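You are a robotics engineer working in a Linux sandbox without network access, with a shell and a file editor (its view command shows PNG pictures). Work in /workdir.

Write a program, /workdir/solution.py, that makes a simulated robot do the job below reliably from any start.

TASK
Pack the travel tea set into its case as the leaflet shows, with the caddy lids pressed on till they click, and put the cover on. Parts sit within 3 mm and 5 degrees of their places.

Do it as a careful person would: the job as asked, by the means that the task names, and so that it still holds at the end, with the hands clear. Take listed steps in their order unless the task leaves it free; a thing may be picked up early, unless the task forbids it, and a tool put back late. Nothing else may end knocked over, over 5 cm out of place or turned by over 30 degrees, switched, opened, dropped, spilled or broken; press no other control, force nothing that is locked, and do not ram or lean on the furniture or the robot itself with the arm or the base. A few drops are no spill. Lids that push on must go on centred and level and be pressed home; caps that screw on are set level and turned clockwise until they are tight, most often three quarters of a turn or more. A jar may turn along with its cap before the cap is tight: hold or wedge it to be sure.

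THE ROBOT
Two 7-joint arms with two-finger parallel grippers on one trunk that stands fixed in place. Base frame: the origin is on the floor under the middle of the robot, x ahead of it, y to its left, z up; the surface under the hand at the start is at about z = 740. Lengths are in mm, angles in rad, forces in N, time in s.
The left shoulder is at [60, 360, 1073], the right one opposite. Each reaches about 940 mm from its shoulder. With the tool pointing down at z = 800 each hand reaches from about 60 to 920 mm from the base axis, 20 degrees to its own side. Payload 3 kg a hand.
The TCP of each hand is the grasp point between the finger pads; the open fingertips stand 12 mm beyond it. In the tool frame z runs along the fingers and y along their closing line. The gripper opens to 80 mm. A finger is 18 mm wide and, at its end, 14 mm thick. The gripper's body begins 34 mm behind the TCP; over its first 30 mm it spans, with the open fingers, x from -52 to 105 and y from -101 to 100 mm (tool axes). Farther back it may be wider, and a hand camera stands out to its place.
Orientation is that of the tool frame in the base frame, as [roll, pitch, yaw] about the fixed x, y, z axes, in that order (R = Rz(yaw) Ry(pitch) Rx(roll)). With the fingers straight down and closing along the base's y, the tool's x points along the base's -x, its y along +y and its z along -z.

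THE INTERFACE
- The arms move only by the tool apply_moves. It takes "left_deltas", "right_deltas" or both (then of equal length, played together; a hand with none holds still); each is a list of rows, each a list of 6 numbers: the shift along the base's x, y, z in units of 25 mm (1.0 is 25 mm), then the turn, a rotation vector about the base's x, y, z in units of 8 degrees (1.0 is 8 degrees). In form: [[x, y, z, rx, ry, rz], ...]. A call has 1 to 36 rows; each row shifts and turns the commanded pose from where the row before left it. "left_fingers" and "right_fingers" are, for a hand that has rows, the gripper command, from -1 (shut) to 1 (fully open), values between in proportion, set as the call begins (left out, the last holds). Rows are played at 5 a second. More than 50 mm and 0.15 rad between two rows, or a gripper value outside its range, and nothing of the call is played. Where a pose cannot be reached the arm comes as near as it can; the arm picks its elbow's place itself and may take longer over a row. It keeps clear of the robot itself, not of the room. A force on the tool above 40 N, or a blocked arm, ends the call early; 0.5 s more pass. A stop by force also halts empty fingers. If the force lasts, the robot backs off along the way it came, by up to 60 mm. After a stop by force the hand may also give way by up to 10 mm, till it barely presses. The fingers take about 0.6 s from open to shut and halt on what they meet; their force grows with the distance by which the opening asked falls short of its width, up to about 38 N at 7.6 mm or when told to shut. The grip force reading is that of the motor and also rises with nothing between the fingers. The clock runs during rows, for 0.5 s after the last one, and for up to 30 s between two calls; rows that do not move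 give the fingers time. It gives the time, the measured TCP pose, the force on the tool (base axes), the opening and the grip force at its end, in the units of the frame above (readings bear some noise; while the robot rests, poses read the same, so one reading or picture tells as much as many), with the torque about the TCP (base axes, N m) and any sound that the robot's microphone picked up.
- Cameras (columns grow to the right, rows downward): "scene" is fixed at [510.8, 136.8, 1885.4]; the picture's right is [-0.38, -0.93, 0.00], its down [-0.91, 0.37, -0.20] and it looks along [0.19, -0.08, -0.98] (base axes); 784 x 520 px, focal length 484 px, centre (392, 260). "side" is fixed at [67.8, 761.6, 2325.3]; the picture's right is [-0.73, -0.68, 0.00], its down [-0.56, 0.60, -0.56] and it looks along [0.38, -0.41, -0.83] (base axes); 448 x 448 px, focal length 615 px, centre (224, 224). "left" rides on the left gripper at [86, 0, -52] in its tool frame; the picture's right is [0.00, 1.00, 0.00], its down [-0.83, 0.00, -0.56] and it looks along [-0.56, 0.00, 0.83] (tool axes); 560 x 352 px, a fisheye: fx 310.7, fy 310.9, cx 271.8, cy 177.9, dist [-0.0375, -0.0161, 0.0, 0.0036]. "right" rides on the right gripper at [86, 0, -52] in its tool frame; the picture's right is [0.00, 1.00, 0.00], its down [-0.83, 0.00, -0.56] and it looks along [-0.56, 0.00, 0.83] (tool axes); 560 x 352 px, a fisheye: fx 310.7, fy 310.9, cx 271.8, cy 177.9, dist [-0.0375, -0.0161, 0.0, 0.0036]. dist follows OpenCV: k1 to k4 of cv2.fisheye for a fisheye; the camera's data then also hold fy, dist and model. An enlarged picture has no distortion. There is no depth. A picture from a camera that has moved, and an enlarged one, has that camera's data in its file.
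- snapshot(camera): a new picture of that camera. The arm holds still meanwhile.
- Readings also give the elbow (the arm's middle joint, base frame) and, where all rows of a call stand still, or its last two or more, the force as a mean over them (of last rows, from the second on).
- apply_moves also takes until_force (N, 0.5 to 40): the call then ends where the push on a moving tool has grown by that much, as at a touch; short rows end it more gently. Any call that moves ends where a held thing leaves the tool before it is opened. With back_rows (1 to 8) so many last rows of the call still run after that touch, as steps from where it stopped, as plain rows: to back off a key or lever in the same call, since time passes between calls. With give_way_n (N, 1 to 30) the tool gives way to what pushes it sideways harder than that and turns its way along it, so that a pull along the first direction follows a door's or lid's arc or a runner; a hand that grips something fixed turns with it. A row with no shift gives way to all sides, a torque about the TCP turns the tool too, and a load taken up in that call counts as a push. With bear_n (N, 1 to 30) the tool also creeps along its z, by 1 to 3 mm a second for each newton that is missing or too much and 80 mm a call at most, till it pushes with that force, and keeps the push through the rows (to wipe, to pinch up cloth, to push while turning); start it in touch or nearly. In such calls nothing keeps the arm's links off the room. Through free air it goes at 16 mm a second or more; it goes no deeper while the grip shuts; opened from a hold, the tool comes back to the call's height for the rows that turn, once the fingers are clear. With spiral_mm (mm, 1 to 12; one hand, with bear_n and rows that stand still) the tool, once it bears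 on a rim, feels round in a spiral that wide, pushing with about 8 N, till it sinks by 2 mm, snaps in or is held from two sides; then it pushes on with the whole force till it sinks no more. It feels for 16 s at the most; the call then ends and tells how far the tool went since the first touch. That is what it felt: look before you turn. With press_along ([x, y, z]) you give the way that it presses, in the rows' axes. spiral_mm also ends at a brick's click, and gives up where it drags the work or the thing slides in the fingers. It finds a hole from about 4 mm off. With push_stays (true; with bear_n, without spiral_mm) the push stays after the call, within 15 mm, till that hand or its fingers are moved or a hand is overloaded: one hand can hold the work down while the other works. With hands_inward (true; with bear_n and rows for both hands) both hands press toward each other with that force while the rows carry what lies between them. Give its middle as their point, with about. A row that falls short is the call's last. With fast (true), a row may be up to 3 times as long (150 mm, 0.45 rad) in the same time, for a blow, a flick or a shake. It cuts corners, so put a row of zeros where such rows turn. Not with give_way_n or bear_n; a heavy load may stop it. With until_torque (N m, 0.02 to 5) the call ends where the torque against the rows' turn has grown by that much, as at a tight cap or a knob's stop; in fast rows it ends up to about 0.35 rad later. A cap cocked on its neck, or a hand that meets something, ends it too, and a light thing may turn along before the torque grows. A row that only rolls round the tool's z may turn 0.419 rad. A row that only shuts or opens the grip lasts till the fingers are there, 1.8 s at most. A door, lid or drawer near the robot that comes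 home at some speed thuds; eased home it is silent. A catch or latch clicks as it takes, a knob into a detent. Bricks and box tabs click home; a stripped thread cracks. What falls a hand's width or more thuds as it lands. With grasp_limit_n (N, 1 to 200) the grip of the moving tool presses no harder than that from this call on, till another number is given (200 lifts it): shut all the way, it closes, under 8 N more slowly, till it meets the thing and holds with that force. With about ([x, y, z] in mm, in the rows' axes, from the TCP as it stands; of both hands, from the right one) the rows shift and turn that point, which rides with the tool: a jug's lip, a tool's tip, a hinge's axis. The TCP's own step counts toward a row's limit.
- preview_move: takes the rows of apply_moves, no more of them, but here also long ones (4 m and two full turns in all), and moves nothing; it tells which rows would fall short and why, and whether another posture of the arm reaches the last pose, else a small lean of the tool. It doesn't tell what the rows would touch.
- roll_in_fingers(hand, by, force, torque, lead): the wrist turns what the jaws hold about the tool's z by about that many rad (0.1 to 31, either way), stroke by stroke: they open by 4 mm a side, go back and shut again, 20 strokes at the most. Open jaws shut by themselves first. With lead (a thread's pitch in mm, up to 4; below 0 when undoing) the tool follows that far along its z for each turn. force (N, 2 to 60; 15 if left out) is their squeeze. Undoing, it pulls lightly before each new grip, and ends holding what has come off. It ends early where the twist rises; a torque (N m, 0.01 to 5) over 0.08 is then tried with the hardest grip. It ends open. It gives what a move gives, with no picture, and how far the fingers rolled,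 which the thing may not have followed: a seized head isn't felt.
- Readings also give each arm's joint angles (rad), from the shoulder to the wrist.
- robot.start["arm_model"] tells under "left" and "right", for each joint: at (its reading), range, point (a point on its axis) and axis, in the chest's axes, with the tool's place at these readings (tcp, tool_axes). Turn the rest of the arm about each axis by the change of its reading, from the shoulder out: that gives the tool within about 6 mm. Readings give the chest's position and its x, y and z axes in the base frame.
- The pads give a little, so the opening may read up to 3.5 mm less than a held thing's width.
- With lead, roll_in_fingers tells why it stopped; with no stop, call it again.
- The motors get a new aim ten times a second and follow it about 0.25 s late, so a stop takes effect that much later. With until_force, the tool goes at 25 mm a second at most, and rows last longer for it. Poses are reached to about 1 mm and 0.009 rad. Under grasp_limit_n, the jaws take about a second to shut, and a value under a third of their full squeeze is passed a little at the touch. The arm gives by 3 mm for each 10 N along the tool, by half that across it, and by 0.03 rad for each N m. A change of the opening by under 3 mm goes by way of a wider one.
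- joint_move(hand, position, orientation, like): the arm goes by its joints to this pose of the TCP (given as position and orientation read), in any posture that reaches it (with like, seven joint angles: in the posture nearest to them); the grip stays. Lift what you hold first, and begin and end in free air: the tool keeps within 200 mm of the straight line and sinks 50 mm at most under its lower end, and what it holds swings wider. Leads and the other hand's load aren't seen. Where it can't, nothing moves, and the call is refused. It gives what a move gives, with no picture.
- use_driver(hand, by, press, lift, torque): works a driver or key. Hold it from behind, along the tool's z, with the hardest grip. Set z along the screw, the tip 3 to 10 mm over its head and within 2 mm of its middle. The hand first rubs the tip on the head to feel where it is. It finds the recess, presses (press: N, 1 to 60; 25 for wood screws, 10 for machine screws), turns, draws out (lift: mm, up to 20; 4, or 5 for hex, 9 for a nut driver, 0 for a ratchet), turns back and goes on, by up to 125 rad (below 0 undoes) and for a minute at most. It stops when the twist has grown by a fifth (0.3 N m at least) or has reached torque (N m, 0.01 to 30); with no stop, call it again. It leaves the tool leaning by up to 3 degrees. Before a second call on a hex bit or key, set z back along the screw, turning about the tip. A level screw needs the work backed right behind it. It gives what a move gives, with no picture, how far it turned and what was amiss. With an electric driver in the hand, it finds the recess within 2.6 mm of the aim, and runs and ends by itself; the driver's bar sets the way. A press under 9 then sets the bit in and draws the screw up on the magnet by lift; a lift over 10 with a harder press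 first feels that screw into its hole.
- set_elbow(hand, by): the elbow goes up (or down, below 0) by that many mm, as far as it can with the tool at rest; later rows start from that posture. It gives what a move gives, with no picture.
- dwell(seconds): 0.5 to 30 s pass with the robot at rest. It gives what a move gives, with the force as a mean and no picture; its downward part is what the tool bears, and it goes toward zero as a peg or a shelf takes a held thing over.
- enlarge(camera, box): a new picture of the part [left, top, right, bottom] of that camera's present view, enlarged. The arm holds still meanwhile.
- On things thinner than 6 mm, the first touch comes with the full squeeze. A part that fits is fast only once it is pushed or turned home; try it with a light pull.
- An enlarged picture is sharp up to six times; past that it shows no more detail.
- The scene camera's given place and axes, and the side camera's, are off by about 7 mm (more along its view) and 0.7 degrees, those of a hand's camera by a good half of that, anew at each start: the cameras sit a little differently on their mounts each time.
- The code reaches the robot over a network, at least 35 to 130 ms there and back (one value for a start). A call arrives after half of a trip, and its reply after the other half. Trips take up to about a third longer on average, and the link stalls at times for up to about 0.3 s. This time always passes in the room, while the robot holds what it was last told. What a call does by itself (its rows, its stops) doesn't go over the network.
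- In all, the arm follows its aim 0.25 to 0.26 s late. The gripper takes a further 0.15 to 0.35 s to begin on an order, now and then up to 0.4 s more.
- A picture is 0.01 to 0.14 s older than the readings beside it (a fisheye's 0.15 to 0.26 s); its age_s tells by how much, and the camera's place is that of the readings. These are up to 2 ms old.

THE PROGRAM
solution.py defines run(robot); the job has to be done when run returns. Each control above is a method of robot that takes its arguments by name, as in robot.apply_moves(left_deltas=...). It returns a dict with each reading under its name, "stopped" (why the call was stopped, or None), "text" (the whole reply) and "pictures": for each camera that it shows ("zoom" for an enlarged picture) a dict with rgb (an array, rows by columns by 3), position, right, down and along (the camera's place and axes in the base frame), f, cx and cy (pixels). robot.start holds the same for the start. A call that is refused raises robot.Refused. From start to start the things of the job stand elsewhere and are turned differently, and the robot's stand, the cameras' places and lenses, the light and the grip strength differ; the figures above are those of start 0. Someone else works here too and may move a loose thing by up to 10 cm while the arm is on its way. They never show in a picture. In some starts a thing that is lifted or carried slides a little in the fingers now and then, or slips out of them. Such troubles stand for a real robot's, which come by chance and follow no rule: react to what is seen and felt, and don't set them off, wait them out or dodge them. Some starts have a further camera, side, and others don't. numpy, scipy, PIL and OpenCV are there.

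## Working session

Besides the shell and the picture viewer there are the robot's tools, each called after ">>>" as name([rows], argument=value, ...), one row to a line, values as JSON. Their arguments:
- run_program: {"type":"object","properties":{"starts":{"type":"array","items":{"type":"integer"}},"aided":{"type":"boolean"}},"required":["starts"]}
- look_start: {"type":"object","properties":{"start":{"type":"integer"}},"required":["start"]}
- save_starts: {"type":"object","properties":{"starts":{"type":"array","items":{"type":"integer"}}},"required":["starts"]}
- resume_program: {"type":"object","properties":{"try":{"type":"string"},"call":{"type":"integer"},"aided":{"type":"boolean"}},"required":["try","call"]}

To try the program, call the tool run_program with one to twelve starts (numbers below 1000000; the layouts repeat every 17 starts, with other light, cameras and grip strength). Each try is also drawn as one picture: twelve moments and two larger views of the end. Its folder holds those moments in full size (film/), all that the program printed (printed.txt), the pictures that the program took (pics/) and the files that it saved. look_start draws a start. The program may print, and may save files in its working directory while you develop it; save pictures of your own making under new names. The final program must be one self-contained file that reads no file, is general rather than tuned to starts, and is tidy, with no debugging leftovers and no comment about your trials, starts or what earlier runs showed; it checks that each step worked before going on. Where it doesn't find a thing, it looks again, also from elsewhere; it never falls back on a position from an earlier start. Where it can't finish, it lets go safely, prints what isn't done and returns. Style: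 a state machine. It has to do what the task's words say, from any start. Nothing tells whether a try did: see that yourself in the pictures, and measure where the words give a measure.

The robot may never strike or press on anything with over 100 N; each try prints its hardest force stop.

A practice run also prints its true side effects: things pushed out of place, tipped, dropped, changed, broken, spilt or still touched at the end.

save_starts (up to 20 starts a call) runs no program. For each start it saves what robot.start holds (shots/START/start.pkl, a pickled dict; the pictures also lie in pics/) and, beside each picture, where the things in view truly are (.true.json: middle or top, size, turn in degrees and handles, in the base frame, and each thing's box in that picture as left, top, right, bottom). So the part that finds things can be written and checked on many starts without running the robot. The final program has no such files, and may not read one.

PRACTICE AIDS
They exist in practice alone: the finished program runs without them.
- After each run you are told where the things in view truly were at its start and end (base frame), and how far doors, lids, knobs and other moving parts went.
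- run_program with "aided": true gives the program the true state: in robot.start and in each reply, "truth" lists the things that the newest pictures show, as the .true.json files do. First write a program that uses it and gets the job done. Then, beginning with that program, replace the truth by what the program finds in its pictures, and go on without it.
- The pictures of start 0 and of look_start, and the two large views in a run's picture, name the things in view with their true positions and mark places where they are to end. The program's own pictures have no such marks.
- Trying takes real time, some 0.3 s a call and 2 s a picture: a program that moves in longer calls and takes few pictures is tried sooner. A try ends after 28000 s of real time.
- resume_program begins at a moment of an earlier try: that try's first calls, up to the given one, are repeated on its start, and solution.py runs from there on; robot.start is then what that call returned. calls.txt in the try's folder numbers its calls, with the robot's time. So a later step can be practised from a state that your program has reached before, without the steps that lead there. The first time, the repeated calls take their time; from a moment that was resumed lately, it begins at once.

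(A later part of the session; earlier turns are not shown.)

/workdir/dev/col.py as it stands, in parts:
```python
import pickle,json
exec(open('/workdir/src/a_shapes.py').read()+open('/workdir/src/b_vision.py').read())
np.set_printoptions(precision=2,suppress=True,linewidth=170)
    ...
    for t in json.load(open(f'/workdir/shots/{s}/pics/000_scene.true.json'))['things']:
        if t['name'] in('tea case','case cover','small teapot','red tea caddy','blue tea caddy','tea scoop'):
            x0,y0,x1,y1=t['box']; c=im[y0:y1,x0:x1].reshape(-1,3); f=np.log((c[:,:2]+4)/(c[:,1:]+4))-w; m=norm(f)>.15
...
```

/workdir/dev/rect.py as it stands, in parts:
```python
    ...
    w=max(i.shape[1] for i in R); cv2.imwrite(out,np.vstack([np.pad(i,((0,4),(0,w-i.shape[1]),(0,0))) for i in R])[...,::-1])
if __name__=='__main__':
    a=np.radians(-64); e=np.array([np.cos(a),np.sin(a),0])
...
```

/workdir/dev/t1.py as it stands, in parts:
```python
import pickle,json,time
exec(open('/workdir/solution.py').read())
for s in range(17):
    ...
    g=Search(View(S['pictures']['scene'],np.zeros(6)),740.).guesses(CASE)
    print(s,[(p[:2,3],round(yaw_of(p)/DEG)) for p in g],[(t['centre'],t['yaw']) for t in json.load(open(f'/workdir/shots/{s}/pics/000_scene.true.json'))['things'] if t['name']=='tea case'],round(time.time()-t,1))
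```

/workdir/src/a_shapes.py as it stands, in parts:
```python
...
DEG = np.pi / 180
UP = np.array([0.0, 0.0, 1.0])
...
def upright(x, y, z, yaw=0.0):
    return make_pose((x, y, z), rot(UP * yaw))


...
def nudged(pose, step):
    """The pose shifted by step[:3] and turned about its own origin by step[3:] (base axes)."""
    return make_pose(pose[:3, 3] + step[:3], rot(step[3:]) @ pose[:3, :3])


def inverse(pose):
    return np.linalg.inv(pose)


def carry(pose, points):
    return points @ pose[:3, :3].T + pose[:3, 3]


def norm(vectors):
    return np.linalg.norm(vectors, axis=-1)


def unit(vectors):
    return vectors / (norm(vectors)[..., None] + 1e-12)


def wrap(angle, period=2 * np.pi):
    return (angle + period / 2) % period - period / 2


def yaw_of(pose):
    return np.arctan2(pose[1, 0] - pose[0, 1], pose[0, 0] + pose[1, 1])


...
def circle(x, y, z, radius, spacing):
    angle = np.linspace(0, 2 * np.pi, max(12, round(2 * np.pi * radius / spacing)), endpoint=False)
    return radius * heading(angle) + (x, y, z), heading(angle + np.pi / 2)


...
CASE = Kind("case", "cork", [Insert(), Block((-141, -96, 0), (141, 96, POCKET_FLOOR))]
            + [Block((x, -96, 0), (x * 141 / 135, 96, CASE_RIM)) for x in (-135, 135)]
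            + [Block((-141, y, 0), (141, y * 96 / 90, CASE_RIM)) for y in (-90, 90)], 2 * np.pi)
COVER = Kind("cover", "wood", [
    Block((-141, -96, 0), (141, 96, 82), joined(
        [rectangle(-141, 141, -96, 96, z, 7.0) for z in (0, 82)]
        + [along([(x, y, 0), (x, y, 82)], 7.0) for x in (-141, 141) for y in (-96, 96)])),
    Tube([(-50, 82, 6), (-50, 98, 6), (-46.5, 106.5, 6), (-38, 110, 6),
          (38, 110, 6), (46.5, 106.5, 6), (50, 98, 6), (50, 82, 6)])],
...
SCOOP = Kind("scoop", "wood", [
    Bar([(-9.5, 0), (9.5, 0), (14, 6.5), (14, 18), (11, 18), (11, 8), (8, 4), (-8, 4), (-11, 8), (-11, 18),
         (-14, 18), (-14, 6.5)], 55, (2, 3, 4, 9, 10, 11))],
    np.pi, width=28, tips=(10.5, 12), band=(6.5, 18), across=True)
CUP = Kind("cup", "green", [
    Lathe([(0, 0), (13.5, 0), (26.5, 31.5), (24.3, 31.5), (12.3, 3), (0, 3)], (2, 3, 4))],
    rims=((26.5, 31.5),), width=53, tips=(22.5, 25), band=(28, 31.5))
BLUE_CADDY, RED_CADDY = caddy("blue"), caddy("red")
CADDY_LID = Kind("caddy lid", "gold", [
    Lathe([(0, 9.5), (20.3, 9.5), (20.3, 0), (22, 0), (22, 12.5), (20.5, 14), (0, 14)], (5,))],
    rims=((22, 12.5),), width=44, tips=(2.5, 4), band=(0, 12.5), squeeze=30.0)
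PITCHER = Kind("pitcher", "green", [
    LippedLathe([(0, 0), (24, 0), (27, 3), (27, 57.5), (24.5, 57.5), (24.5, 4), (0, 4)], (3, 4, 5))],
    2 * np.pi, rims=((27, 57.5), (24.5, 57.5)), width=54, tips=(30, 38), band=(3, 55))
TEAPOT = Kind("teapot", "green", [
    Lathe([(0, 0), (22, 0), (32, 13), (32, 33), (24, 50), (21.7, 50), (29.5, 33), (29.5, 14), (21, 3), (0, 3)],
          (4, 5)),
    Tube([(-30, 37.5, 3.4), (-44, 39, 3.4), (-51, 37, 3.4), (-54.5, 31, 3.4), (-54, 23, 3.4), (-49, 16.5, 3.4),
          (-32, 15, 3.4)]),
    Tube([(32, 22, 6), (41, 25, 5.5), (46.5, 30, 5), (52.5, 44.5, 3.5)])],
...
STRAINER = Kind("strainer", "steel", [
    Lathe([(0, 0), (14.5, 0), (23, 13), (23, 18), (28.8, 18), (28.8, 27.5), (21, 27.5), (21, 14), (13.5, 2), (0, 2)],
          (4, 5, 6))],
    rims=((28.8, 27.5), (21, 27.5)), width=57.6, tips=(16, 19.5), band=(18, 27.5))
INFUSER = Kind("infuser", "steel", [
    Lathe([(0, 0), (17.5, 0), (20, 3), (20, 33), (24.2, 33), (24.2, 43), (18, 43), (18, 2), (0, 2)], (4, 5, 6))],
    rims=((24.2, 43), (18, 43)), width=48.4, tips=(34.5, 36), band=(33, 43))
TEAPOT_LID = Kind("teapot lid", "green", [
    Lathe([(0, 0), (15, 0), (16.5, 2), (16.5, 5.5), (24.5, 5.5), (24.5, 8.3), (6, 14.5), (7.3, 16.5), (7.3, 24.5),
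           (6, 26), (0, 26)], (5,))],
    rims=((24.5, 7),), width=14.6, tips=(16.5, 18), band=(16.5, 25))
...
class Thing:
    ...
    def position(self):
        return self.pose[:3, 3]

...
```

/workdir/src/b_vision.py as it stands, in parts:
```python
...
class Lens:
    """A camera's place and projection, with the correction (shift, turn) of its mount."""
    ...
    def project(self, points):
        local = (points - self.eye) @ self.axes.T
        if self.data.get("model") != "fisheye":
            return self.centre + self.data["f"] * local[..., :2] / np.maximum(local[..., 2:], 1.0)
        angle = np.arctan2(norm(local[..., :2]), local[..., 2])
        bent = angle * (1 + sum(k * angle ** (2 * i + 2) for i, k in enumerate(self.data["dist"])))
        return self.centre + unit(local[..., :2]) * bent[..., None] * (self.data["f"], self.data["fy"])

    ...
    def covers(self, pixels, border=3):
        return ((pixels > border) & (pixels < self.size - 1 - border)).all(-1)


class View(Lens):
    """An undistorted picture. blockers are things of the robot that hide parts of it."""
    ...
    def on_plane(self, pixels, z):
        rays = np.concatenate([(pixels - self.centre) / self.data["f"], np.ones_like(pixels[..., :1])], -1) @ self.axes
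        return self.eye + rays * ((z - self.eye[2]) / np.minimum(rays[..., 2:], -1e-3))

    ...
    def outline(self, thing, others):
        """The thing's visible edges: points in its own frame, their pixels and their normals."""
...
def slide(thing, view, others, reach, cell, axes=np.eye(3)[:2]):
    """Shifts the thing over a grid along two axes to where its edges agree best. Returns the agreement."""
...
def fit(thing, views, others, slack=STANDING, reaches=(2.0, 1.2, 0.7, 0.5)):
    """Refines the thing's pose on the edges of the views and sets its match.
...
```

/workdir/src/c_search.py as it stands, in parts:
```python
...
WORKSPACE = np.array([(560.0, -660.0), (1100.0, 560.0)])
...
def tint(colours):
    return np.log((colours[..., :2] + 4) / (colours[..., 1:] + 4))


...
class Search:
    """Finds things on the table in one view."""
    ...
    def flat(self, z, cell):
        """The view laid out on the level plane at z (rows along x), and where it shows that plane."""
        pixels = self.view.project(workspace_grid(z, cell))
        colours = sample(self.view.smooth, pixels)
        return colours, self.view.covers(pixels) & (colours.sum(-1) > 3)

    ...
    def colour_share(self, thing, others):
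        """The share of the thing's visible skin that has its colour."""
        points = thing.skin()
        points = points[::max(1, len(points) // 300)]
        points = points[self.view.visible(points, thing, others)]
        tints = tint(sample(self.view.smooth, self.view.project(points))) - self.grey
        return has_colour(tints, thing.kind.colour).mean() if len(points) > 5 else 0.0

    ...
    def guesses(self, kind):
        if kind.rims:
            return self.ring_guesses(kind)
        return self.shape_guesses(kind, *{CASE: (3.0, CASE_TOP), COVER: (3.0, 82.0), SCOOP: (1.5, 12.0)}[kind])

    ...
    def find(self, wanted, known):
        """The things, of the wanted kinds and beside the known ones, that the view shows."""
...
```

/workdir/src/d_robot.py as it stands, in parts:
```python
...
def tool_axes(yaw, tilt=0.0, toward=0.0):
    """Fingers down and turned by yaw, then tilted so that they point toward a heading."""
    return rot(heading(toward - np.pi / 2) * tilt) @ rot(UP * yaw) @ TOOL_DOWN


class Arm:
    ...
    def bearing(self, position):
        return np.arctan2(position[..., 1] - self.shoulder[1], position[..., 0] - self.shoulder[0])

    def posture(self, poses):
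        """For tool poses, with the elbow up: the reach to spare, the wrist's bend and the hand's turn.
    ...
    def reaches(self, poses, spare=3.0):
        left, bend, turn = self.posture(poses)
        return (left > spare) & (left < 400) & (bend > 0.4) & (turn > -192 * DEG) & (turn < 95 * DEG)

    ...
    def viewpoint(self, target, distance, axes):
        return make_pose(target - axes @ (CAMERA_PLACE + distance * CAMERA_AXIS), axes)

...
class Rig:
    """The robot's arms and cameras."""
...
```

```bash
cd /workdir && cat > dev/t2.py <<'EOF'
import sys,pickle,json,time,glob
sys.path.insert(0,'/workdir')
exec(''.join(open(f'/workdir/src/{n}.py').read() for n in('a_shapes','b_vision','c_search')))
np.set_printoptions(precision=1,suppress=True,linewidth=170)
NAMES={'tea case':CASE,'small teapot':TEAPOT,'tall infuser':INFUSER,'small teapot lid':TEAPOT_LID,'tea pitcher':PITCHER,'shallow strainer':STRAINER,'tasting cup':CUP,'red tea caddy':RED_CADDY,'blue tea caddy':BLUE_CADDY,'tea scoop':SCOOP,'case cover':COVER}
ALL=[COVER,SCOOP]+[CUP]*6+[BLUE_CADDY,RED_CADDY,CADDY_LID,CADDY_LID,PITCHER,TEAPOT,STRAINER,INFUSER,TEAPOT_LID]
def truth(s):
    j=json.load(open(glob.glob(f'/workdir/shots/{s%17}/pics/*scene.true.json')[0]))
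    return j if isinstance(j,list) else j['things']
if __name__=='__main__':
  for s in map(int,sys.argv[1:]):
    d=pickle.load(open(glob.glob(f'/workdir/runs/*_start{s}/pano.pkl')[-1],'rb'))
    v=View(d['data'],d['mounts']['scene']); case=Thing(CASE,d['case'])
    t=time.time(); S=Search(v,case.position[2]); found=S.find(ALL,[case]); t=time.time()-t
    T=truth(s); out=[]
    for f in found:
        c=[x for x in T if NAMES.get(x['name']) is f.kind]
        if not c: out.append(f'{f.kind.name} {f.position[:2]} m{f.match:.2f}'); continue
        x=min(c,key=lambda x:norm(np.array(x['middle'][:2])-f.position[:2]))
        e=norm(np.array(x['middle'][:2])-f.position[:2]); 
        dy=wrap(yaw_of(f.pose)-x['turn_deg']*DEG,f.kind.period)/DEG if f.kind.period else 0
        out.append(f'{f.kind.name} e{e:.1f}'+(f' y{dy:.0f}' if f.kind.period else '')+f' m{f.match:.2f}')
    w=list(ALL); [w.remove(f.kind) for f in found]
    print(s,f'{t:.1f}s',v.size,'MISSING',[k.name for k in w],'|','; '.join(out))
    im=v.data['rgb'].copy()
    for f in found:
        for p in v.outline(f,found)[1]: cv2.circle(im,tuple(np.rint(p).astype(int)),0,(255,0,255))
    cv2.imwrite(f'/workdir/tmp/pano{s}.png',im[...,::-1])
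EOF
ls shots/0/pics; head -c 600 shots/0/pics/*scene.true.json
```

```text
000_left.json
000_left.png
000_left.true.json
000_right.json
000_right.png
000_right.true.json
000_scene.json
000_scene.png
000_scene.true.json
000_side.json
000_side.png
000_side.true.json
{"time_s": 0.0, "things": [{"name": "tea case", "centre": [787.0, -55.0, 758.0], "size": [282.0, 192.0, 36.0], "yaw": -91.0, "tilt": 0, "foot_top_z": [740.0, 776.0], "box": [352, 167, 491, 282]}, {"name": "small teapot", "centre": [946.0, -303.0, 765.0], "size": [116.0, 63.0, 50.0], "yaw": -47.0, "tilt": 0, "foot_top_z": [740.0, 790.0], "box": [475, 106, 502, 149]}, {"name": "tall infuser", "centre": [937.0, -440.0, 761.0], "size": [47.0, 47.0, 43.0], "yaw": -89.0, "tilt": 0, "foot_top_z": [740.0, 783.0], "box": [529, 101, 551, 125]}, {"name": "small teapot lid", "centre": [812.0, -280.0, 753.
```

```bash
cd /workdir && sed -i "s/x\['middle'\]/x['centre']/g; s/x\['turn_deg'\]/x['yaw']/" dev/t2.py && python dev/t2.py 0 1 2 3
```

```text
0 43.9s [1668 1158] MISSING ['cup'] | scoop e0.3 y0 m0.93; strainer e1.0 m0.92; pitcher e0.6 y0 m0.87; cup e0.7 m0.84; cup e1.0 m0.84; cup e0.9 m0.83; teapot lid e533.8 m0.83; cup e0.9 m0.82; cup e0.3 m0.82; teapot e0.7 y-0 m0.77; red caddy e0.9 m0.76; blue caddy e0.5 m0.76; infuser e0.6 m0.72; cover e0.7 y-0 m0.65; caddy lid [ 659.5 -266.5] m0.52; caddy lid [ 658.7 -344.4] m0.52
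1 34.2s [ 685 1522] MISSING [] | scoop e6.6 y-1 m0.92; pitcher e5.4 y-2 m0.91; strainer e7.3 m0.91; cup e6.9 m0.86; cup e5.5 m0.86; cup e4.9 m0.86; red caddy e2.9 m0.85; cup e6.4 m0.84; infuser e5.9 m0.84; cup e4.2 m0.84; cup e4.3 m0.83; teapot e5.4 y-1 m0.81; blue caddy e4.5 m0.74; teapot lid e4.1 m0.72; cover e7.1 y-1 m0.66; caddy lid [ 626.  -369.7] m0.64; caddy lid [ 625.8 -292.1] m0.52
2 39.1s [1167 1663] MISSING [] | strainer e3.9 m0.94; teapot lid e428.7 m0.85; cup e2.7 m0.84; cup e2.3 m0.83; cup e3.6 m0.83; cup e4.3 m0.82; infuser e3.9 m0.81; pitcher e2.9 y-1 m0.81; teapot e3.0 y-0 m0.81; cup e2.9 m0.79; scoop e3.4 y-0 m0.78; cover e4.4 y-1 m0.70; blue caddy e3.4 m0.69; red caddy e1.9 m0.68; cup e422.3 m0.55; caddy lid [ 641.  -370.1] m0.51; caddy lid [ 640.7 -241.5] m0.49
3 33.0s [1475 1448] MISSING ['cover'] | cup e0.9 m0.89; cup e0.9 m0.87; strainer e1.2 m0.84; cup e0.9 m0.82; cup e0.8 m0.82; cup e1.1 m0.81; scoop e0.9 y-0 m0.81; infuser e1.6 m0.80; cup e0.6 m0.79; teapot lid e0.9 m0.78; caddy lid [ 645.9 -261.1] m0.75; blue caddy e0.8 m0.75; teapot e0.4 y-0 m0.72; caddy lid [ 659.2 -361.8] m0.69; red caddy e0.7 m0.63; pitcher e0.1 y-1 m0.59
```

View /workdir/tmp/pano0.png

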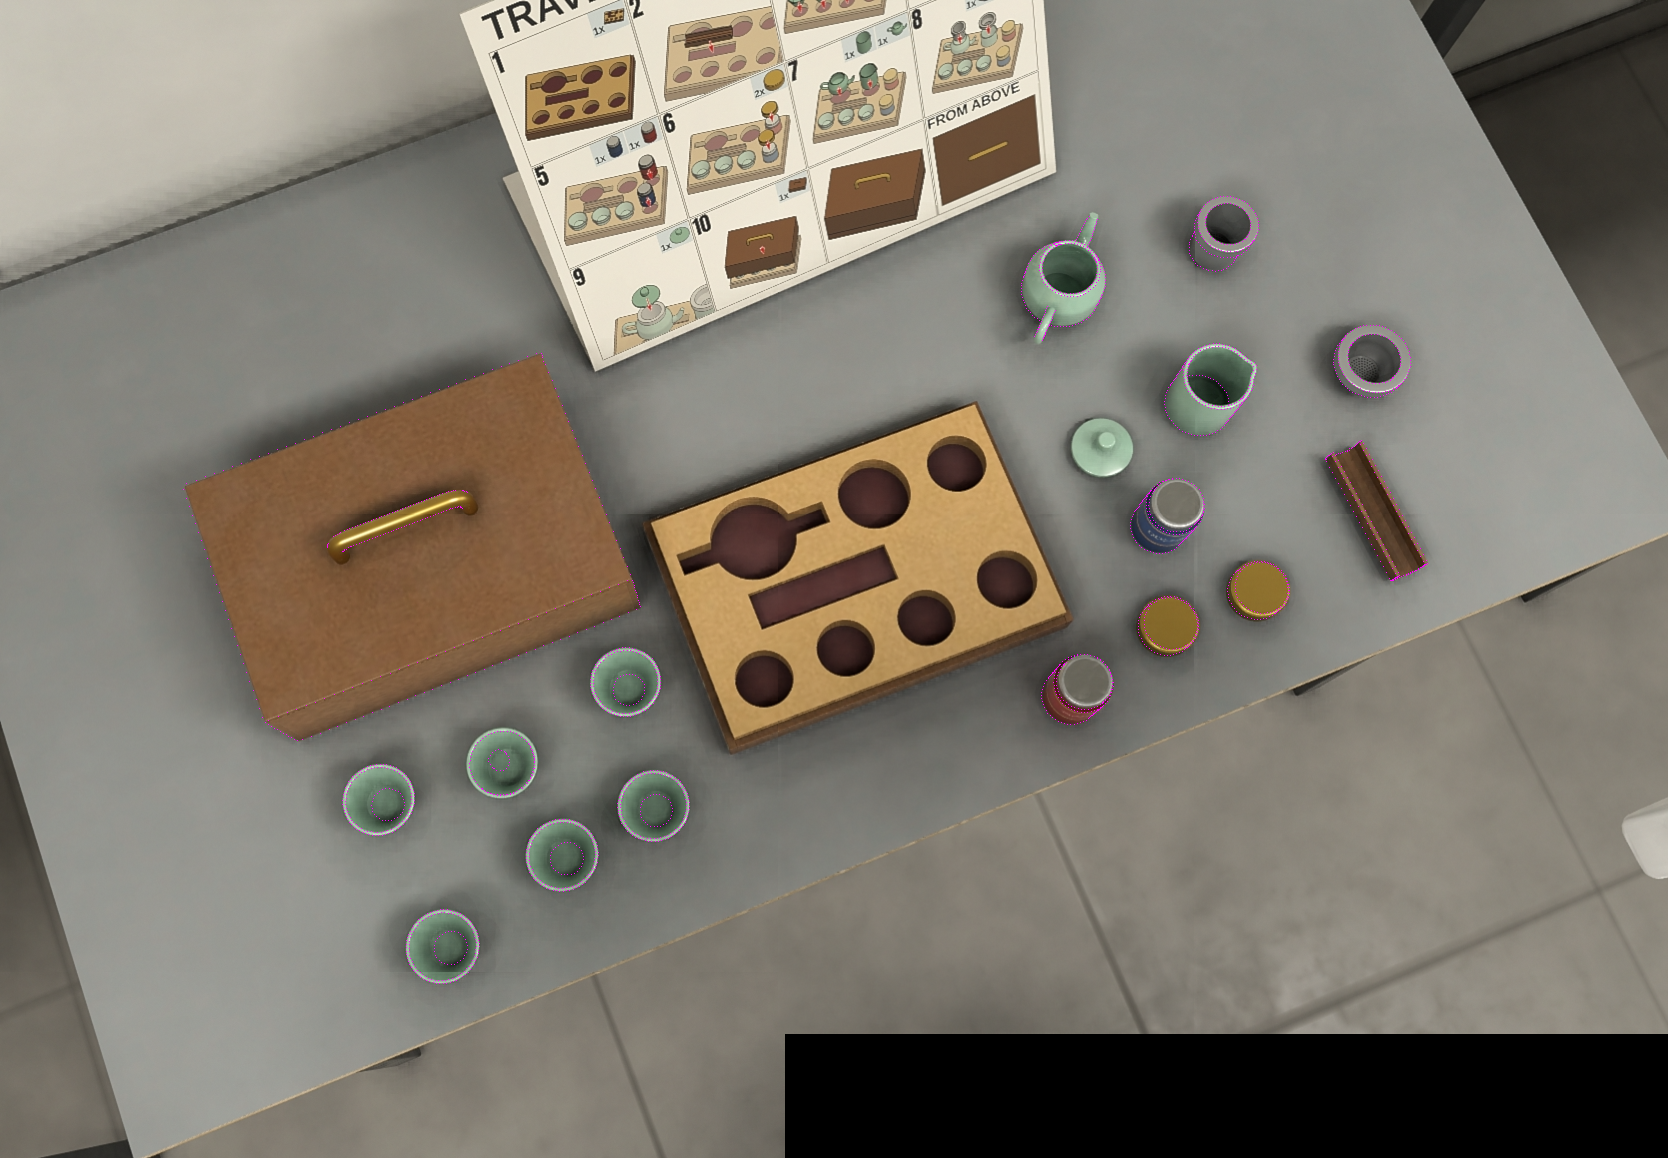

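View /workdir/tmp/pano3.png

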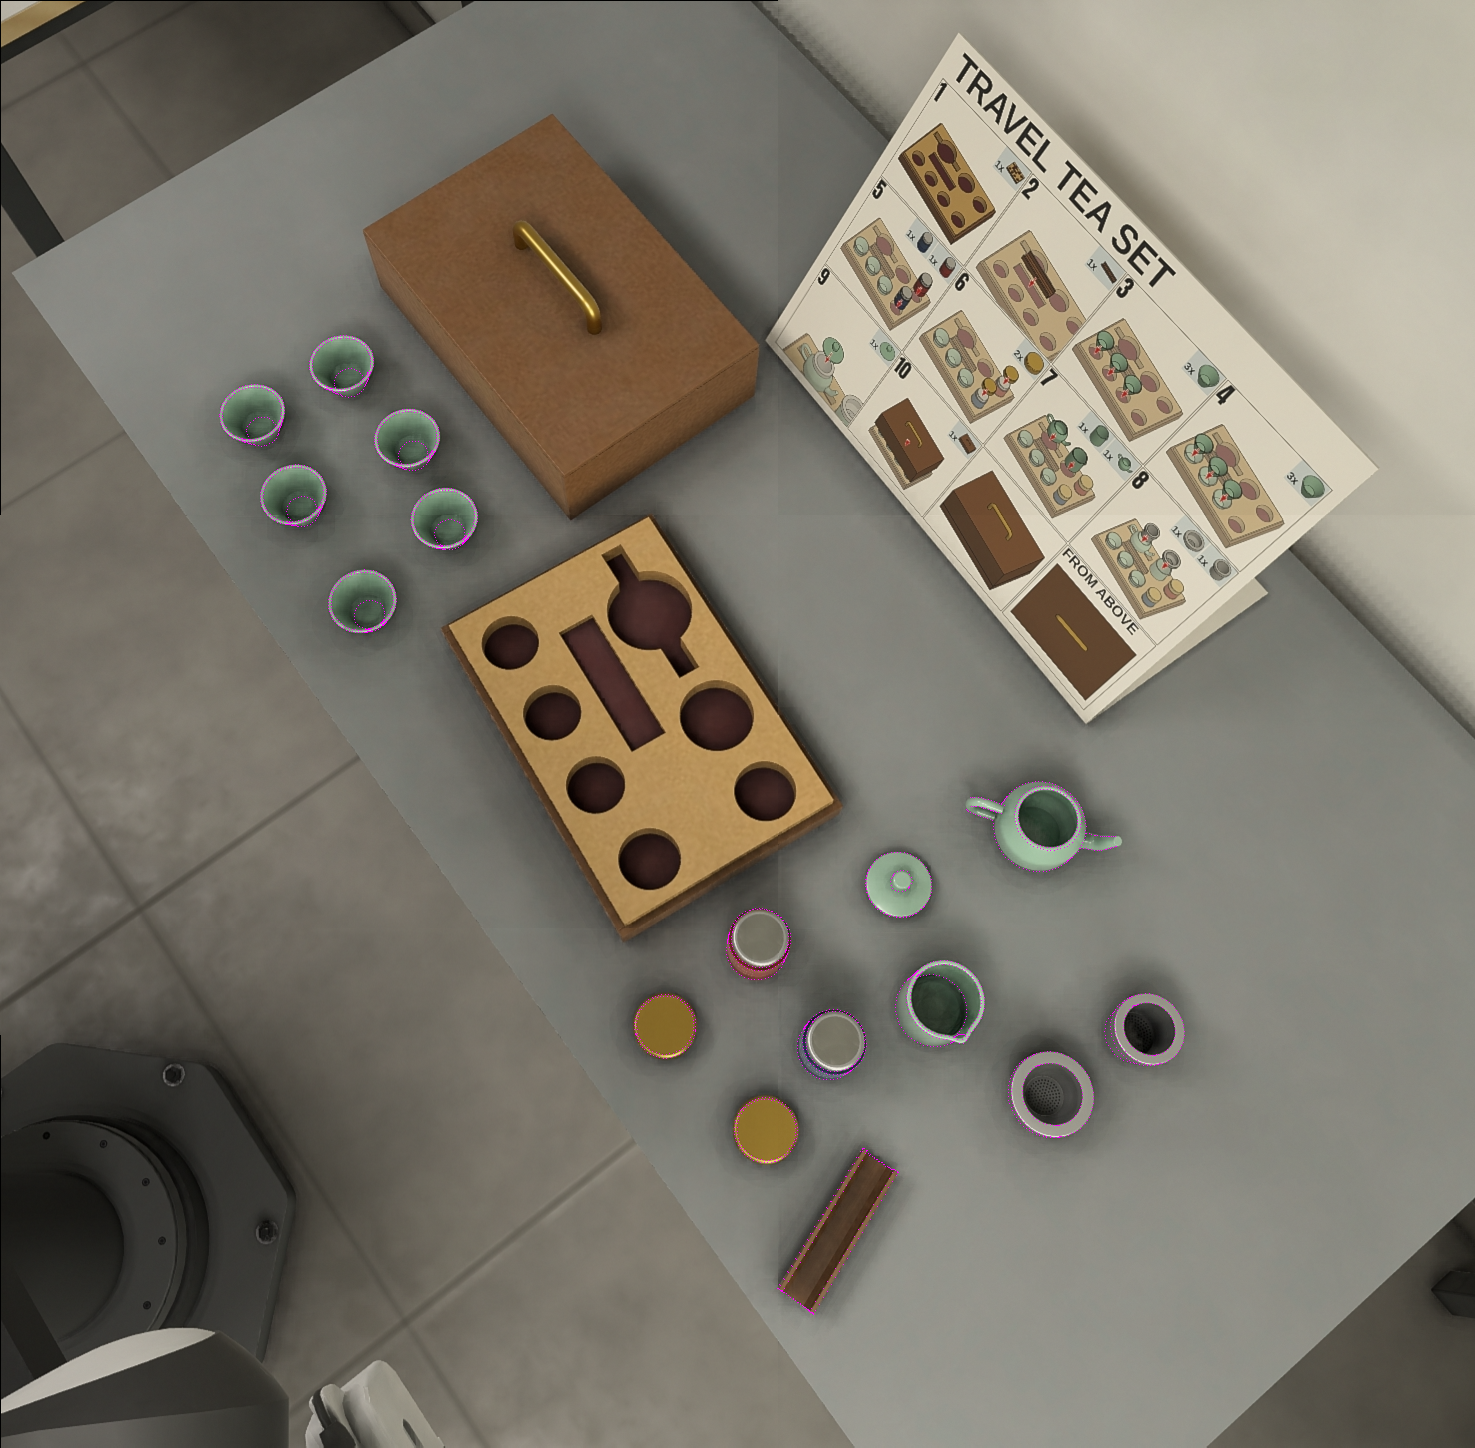

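```bash
cd /workdir && cat > tmp/leaf.py <<'EOF'
exec(open('/workdir/dev/t2.py').read().split("if __name__")[0])
def V(s):
    d=pickle.load(open(glob.glob(f'/workdir/runs/*_start{s}/pano.pkl')[-1],'rb')); return View(d['data'],d['mounts']['scene']),d
v,_=V(0); print(v.on_plane(np.array([(595,370),(1055,172),(503,180.)]),740))
v,_=V(3); P=v.on_plane(np.array([(767,342),(1087,722),(1268,592.)]),740); print(P)
for z in (900,950,980,1000): print(z,v.on_plane(np.array([(959,33),(1378,468.)]),z))
# white region lower edge in all
for s in range(9):
    v,d=V(s); S=Search(v,740.); c,ins=S.flat(740.,2.)
    m=(c.min(-1)>1.25*np.median(c[ins].min(-1)))&(norm(tint(c)-S.grey)<0.15)&ins
    m=cv2.morphologyEx(m.astype(np.uint8),cv2.MORPH_OPEN,np.ones((3,3)))
    n,l,st,_=cv2.connectedComponentsWithStats(m); k=1+st[1:,4].argmax(); p=np.argwhere(l==k)*2+WORKSPACE[0]
    print(s,p.min(0),p.max(0))
import cProfile,pstats
v,d=V(3); case=Thing(CASE,d['case'])
pr=cProfile.Profile(); pr.enable(); S=Search(v,740.); S.find(ALL,[case]); pr.disable()
pstats.Stats(pr).sort_stats('cumtime').print_stats(14)
print([ (g[:2,3],yaw_of(g)/DEG) for g in S.guesses(COVER)])
EOF
python tmp/leaf.py | grep -v '^$'
```

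```text
[[1029.1   70.5  740. ]
 [1050.3 -349.5  740. ]
 [1216.6   81.2  740. ]]
[[1061.5  142.4  740. ]
 [1047.5 -275.3  740. ]
 [1236.8 -282.2  740. ]]
900 [[1287.4  197.3  900. ]
 [1269.7 -272.3  900. ]]
950 [[1249.6  167.5  950. ]
 [1232.9 -276.8  950. ]]
980 [[1227.   149.6  980. ]
 [1210.8 -279.5  980. ]]
1000 [[1211.9  137.7 1000. ]
 [1196.1 -281.3 1000. ]]
0 [ 580. -660.] [ 812. -452.]
1 [ 994. -388.] [1098.   80.]
2 [ 560. -660.] [ 874. -382.]
3 [ 582. -660.] [ 896. -416.]
4 [ 990. -378.] [1098.   64.]
5 [ 582. -660.] [ 742. -438.]
6 [1000. -364.] [1098.  108.]
7 [578. 456.] [690. 558.]
8 [ 578. -660.] [ 768. -456.]
         2824375 function calls (2824363 primitive calls) in 43.376 seconds
   Ordered by: cumulative time
   List reduced from 277 to 14 due to restriction <14>
   ncalls  tottime  percall  cumtime  percall filename:lineno(function)
        1    0.003    0.003   43.330   43.330 <string>:722(find)
      164    0.007    0.000   36.724    0.224 <string>:706(settle)
     1224    0.312    0.000   30.372    0.025 <string>:516(slide)
     1480    0.182    0.000   30.364    0.021 <string>:480(outline)
       24    0.023    0.001   28.996    1.208 <string>:531(swivel)
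     1708    2.475    0.001   23.596    0.014 <string>:465(visible)
     1901    0.026    0.000   19.888    0.010 <string>:383(distance)
     1901    0.072    0.000   18.290    0.010 <string>:296(distance)
     1245    8.887    0.007   13.624    0.011 <string>:185(distance)
     1480    0.040    0.000    7.691    0.005 <string>:299(edges)
       11    0.011    0.001    6.309    0.574 <string>:701(guesses)
    83260    6.267    0.000    6.267    0.000 {method 'reduce' of 'numpy.ufunc' objects}
     1435    1.165    0.001    5.813    0.004 <string>:143(edges)
    48165    0.252    0.000    5.546    0.000 <string>:56(norm)
[(array([914., 168.]), np.float64(0.0)), (array([917., 168.]), np.float64(0.0)), (array([941., 168.]), np.float64(0.0))]
```

```bash
cd /workdir && cat > tmp/conf.py <<'EOF'
exec(open('/workdir/dev/t2.py').read().split("if __name__")[0])
res={}
for s in range(9):
    d=pickle.load(open(glob.glob(f'/workdir/runs/*_start{s}/pano.pkl')[-1],'rb')); v=View(d['data'],d['mounts']['scene'])
    S=Search(v,d['case'][2,3]); T=truth(s)
    for kind in (CUP,TEAPOT_LID,PITCHER,TEAPOT,STRAINER,INFUSER,CADDY_LID,RED_CADDY,BLUE_CADDY):
        for rank,g in enumerate(S.guesses(kind)):
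            t=Thing(kind,g)
            cs=S.colour_share(t,[])
            if cs<0.4*(0.16 if 'caddy'==kind.name[-5:] else 1): continue
            x=min(T,key=lambda x:norm(np.array(x['centre'][:2])-g[:2,3])); e=norm(np.array(x['centre'][:2])-g[:2,3])
            if kind.period: t.pose=upright(*g[:3,3],x['yaw']*DEG)
            slide(t,v,[],3,1.); fit(t,[v],[]); n=len(v.outline(t,[])[0])
            true=NAMES.get(x['name']) is kind and e<9
            res.setdefault((kind.name,'TRUE' if true else x['name'] if e<30 else 'other'),[]).append((t.match,n*(t.match-.4),cs,rank))
for k in sorted(res):
    a=np.array(res[k]); print(f'{k[0]:11s} {k[1]:18s} n={len(a):3d} match {a[:,0].min():.2f}-{a[:,0].max():.2f} ev {a[:,1].min():.0f}..{a[:,1].max():.0f} col {a[:,2].min():.2f}-{a[:,2].max():.2f} rank {a[:,3].min():.0f}-{a[:,3].max():.0f}')
EOF
time python tmp/conf.py
```

```text
blue caddy  TRUE               n=  9 match 0.69-0.79 ev 50..70 col 0.15-0.28 rank 2-8
caddy lid   other              n= 18 match 0.49-0.75 ev 10..41 col 0.94-1.00 rank 5-10
cup         TRUE               n= 54 match 0.79-0.89 ev 63..103 col 0.83-1.00 rank 0-7
cup         small teapot       n= 23 match 0.24-0.46 ev -26..10 col 0.88-1.00 rank 9-23
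cup         small teapot lid   n= 10 match 0.33-0.65 ev -16..40 col 0.57-0.77 rank 8-9
cup         tea pitcher        n= 14 match 0.29-0.62 ev -17..44 col 0.94-1.00 rank 0-14
infuser     TRUE               n=  9 match 0.72-0.84 ev 59..79 col 1.00-1.00 rank 0-0
infuser     blue tea caddy     n=  9 match 0.32-0.56 ev -13..27 col 0.66-0.86 rank 2-12
infuser     red tea caddy      n=  9 match 0.35-0.58 ev -8..32 col 0.65-0.78 rank 2-20
infuser     shallow strainer   n= 14 match 0.38-0.46 ev -3..10 col 1.00-1.00 rank 1-14
infuser     small teapot lid   n=  1 match 0.31-0.31 ev -15..-15 col 0.40-0.40 rank 18-18
infuser     tasting cup        n=  8 match 0.37-0.59 ev -5..35 col 0.40-0.44 rank 11-20
pitcher     TRUE               n=  9 match 0.59-0.91 ev 46..122 col 0.86-0.91 rank 0-0
pitcher     small teapot       n= 19 match 0.28-0.47 ev -28..16 col 0.64-0.94 rank 10-20
pitcher     tasting cup        n= 54 match 0.43-0.76 ev 7..101 col 0.40-0.68 rank 1-7
pitcher     tea pitcher        n=  4 match 0.28-0.34 ev -30..-15 col 0.55-0.61 rank 9-15
red caddy   TRUE               n=  9 match 0.63-0.87 ev 42..86 col 0.55-0.62 rank 1-5
red caddy   other              n= 54 match 0.25-0.61 ev -25..38 col 0.18-0.57 rank 1-23
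strainer    TRUE               n= 13 match 0.33-0.94 ev -12..95 col 0.99-1.00 rank 0-23
strainer    blue tea caddy     n=  5 match 0.31-0.44 ev -16..6 col 0.74-0.85 rank 14-22
strainer    other              n=  1 match 0.45-0.45 ev 10..10 col 0.40-0.40 rank 10-10
strainer    red tea caddy      n=  9 match 0.32-0.43 ev -14..5 col 0.66-0.76 rank 5-21
strainer    shallow strainer   n=  3 match 0.33-0.38 ev -12..-3 col 1.00-1.00 rank 20-22
strainer    small teapot lid   n= 11 match 0.25-0.37 ev -26..-6 col 0.41-0.50 rank 16-23
strainer    tall infuser       n= 21 match 0.33-0.40 ev -11..0 col 0.97-1.00 rank 4-21
teapot      TRUE               n=  9 match 0.68-0.82 ev 81..118 col 0.78-0.83 rank 2-5
teapot      small teapot lid   n=  1 match 0.25-0.25 ev -46..-46 col 0.43-0.43 rank 20-20
teapot      tasting cup        n= 63 match 0.24-0.44 ev -41..10 col 0.41-0.53 rank 10-21
teapot      tea pitcher        n= 10 match 0.28-0.42 ev -33..6 col 0.52-0.73 rank 9-22
teapot lid  TRUE               n=  9 match 0.68-0.85 ev 34..52 col 0.87-0.97 rank 0-1
teapot lid  small teapot       n= 10 match 0.34-0.64 ev -7..28 col 0.96-1.00 rank 4-22
teapot lid  tasting cup        n= 54 match 0.40-0.85 ev 0..52 col 0.98-1.00 rank 5-12
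teapot lid  tea pitcher        n= 15 match 0.37-0.65 ev -3..29 col 0.94-1.00 rank 0-22
real	1m35.217s
user	1m35.520s
sys	0m1.267s
```

```bash
cd /workdir && cat > tmp/cov.py <<'EOF'
import pickle,sys
exec(''.join(open(f'/workdir/src/{n}.py').read() for n in('a_shapes','b_vision','c_search','d_robot')))
np.set_printoptions(precision=2,suppress=True,linewidth=170)
class R: start=pickle.load(open('/workdir/shots/0/start.pkl','rb'))
rig=Rig(R); a=rig.arms[1]; d0=R.start['pictures']['right']
def lens(P,m):
    mv=P@inverse(a.pose); return Lens(dict(d0,position=carry(mv,np.array(d0['position'])),**{k:mv[:3,:3]@np.array(d0[k]) for k in('right','down','along')}),m)
pts,tan=CASE.solids[0].lines
def cov(spec,cx,zs):
    case=upright(cx,-60,740,-np.pi/2); b=a.bearing(case[:3,3]); H=np.diag(1/np.r_[5,5,5,[.01]*3,30,30,zs,.1]**2); ok=[]
    for turn,tilt,tow,dist,side in spec:
        ax=tool_axes(b-a.side*turn*DEG,tilt*DEG,b+tow*DEG)
        P=a.viewpoint(case[:3,3]+UP*36+ax[:,1]*(1,1,0)*side,dist,ax); r=a.reaches(P); ok.append((bool(r),int(P[2,3]),*np.round(np.array(a.posture(P))[:2],1).tolist()))
        if not r: continue
        def f(x): return lens(nudged(P,x[10:]),x[:6]).project(carry(nudged(case,np.r_[x[6:9],0,0,x[9]]),pts))
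        p0=f(np.zeros(16)); L=lens(P,np.zeros(6)); n=unit(L.project(carry(case,pts+.2*tan))-p0)[:,::-1]*(-1,1); k=L.covers(p0)
        J=np.stack([((f(np.eye(16)[i]*1e-3)-p0)*n).sum(1)[k]/1e-3 for i in range(16)],1)/0.8
        A=J.T@J; A[10:,10:]+=np.diag(1/np.r_[[.12]*3,[.0004]*3]**2)
        H+=A[:10,:10]-A[:10,10:]@np.linalg.solve(A[10:,10:],A[10:,:10])
    s=np.sqrt(np.diag(np.linalg.inv(H))); return s[:3],s[3:6]/DEG,s[6:9],s[9]/DEG,ok
sets={'old':[(-60,0,0,290,0),(20,10,0,290,0),(90,22,0,290,0),(165,28,0,290,0)],
'side':[(-50,8,0,280,100),(0,8,0,260,-120),(0,8,0,260,120),(90,12,0,280,-90),(165,15,0,260,0)],
'side2':[(-40,10,0,280,0),(0,8,0,250,-130),(0,8,0,250,130),(90,14,0,260,0),(160,18,0,230,0)],
'lean':[(-40,10,0,280,0),(10,22,-80,270,-110),(10,22,80,270,110),(90,14,0,260,0),(160,18,0,230,0)],
'lean4':[(-40,10,0,280,0),(20,22,-80,270,-110),(20,22,80,270,110),(150,18,0,230,0)],
}
for k,s in sets.items():
    for cx in(715,787):
        print(k,cx,*cov(s,cx,5)[:4],'| z known',*cov(s,cx,.3))
EOF
python tmp/cov.py
```

```text
old 715 [1.31 2.14 2.82] [0.06 0.24 0.29] [0.21 0.49 3.52] 0.3806051788140756 | z known [1.24 0.4  0.29] [0.06 0.24 0.29] [0.17 0.18 0.3 ] 0.3805790699481114 [(True, 963, 114.3, 1.0), (True, 948, 220.8, 0.6), (False, 950, 221.6, 0.3), (False, 976, 193.9, 0.3)]
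old 787 [0.41 0.39 0.58] [0.05 0.08 0.12] [0.16 0.12 0.64] 0.13485075354873088 | z known [0.4  0.28 0.27] [0.05 0.08 0.12] [0.1  0.09 0.27] 0.13461145171881372 [(True, 963, 49.3, 1.2), (True, 948, 155.3, 0.7), (True, 950, 156.5, 0.4), (True, 976, 128.2, 0.4)]
side 715 [0.19 1.15 1.83] [0.03 0.03 0.04] [0.37 0.2  2.12] 0.04693139500095949 | z known [0.18 0.23 0.27] [0.03 0.03 0.04] [0.09 0.08 0.3 ] 0.04676575100171304 [(True, 947, 95.8, 0.9), (True, 929, 183.3, 0.7), (True, 929, 183.3, 0.7), (True, 951, 70.8, 0.8), (True, 948, 121.0, 0.7)]
side 787 [0.19 1.15 1.83] [0.03 0.03 0.04] [0.38 0.19 2.12] 0.04682926664271326 | z known [0.18 0.23 0.27] [0.03 0.03 0.04] [0.09 0.08 0.3 ] 0.046662625783860504 [(True, 947, 31.0, 1.1), (True, 929, 118.6, 0.8), (True, 929, 118.6, 0.8), (True, 951, 5.3, 1.1), (True, 948, 55.2, 0.8)]
side2 715 [0.17 0.9  1.51] [0.03 0.03 0.04] [0.35 0.2  1.71] 0.049185244853341206 | z known [0.17 0.21 0.27] [0.03 0.03 0.04] [0.09 0.08 0.3 ] 0.0491744334138334 [(True, 943, 201.5, 0.6), (True, 921, 175.3, 0.7), (True, 921, 175.3, 0.7), (True, 934, 169.4, 0.6), (True, 920, 150.1, 0.5)]
side2 787 [0.17 0.9  1.51] [0.03 0.03 0.04] [0.35 0.19 1.71] 0.04903933814716438 | z known [0.17 0.21 0.27] [0.03 0.03 0.04] [0.09 0.08 0.3 ] 0.04902792729555112 [(True, 943, 136.0, 0.7), (True, 921, 110.8, 0.8), (True, 921, 110.8, 0.8), (True, 934, 103.9, 0.7), (True, 920, 84.1, 0.6)]
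lean 715 [0.2  0.19 0.25] [0.03 0.04 0.05] [0.09 0.08 0.28] 0.058873648468836595 | z known [0.2  0.17 0.19] [0.03 0.04 0.05] [0.08 0.08 0.21] 0.05837256419589363 [(True, 943, 201.5, 0.6), (True, 934, 151.0, 0.9), (True, 926, 186.8, 0.8), (True, 934, 169.4, 0.6), (True, 920, 150.1, 0.5)]
lean 787 [0.2  0.19 0.25] [0.03 0.04 0.05] [0.09 0.08 0.28] 0.05892016638283482 | z known [0.2  0.17 0.19] [0.03 0.04 0.05] [0.08 0.08 0.21] 0.058411803327347786 [(True, 943, 136.0, 0.7), (True, 934, 87.1, 1.0), (True, 926, 123.2, 0.9), (True, 934, 103.9, 0.7), (True, 920, 84.1, 0.6)]
lean4 715 [0.22 0.2  0.27] [0.03 0.05 0.05] [0.1  0.09 0.3 ] 0.06239004039307789 | z known [0.22 0.18 0.2 ] [0.03 0.05 0.05] [0.09 0.09 0.21] 0.06048297163574751 [(True, 943, 201.5, 0.6), (True, 939, 130.2, 0.9), (True, 922, 200.5, 0.8), (True, 919, 153.0, 0.5)]
lean4 787 [0.22 0.2  0.27] [0.03 0.05 0.05] [0.1  0.09 0.3 ] 0.06246256053972705 | z known [0.22 0.18 0.2 ] [0.03 0.04 0.05] [0.09 0.09 0.21] 0.06054643452023407 [(True, 943, 136.0, 0.7), (True, 939, 66.3, 1.0), (True, 922, 137.0, 0.9), (True, 919, 87.0, 0.6)]
```

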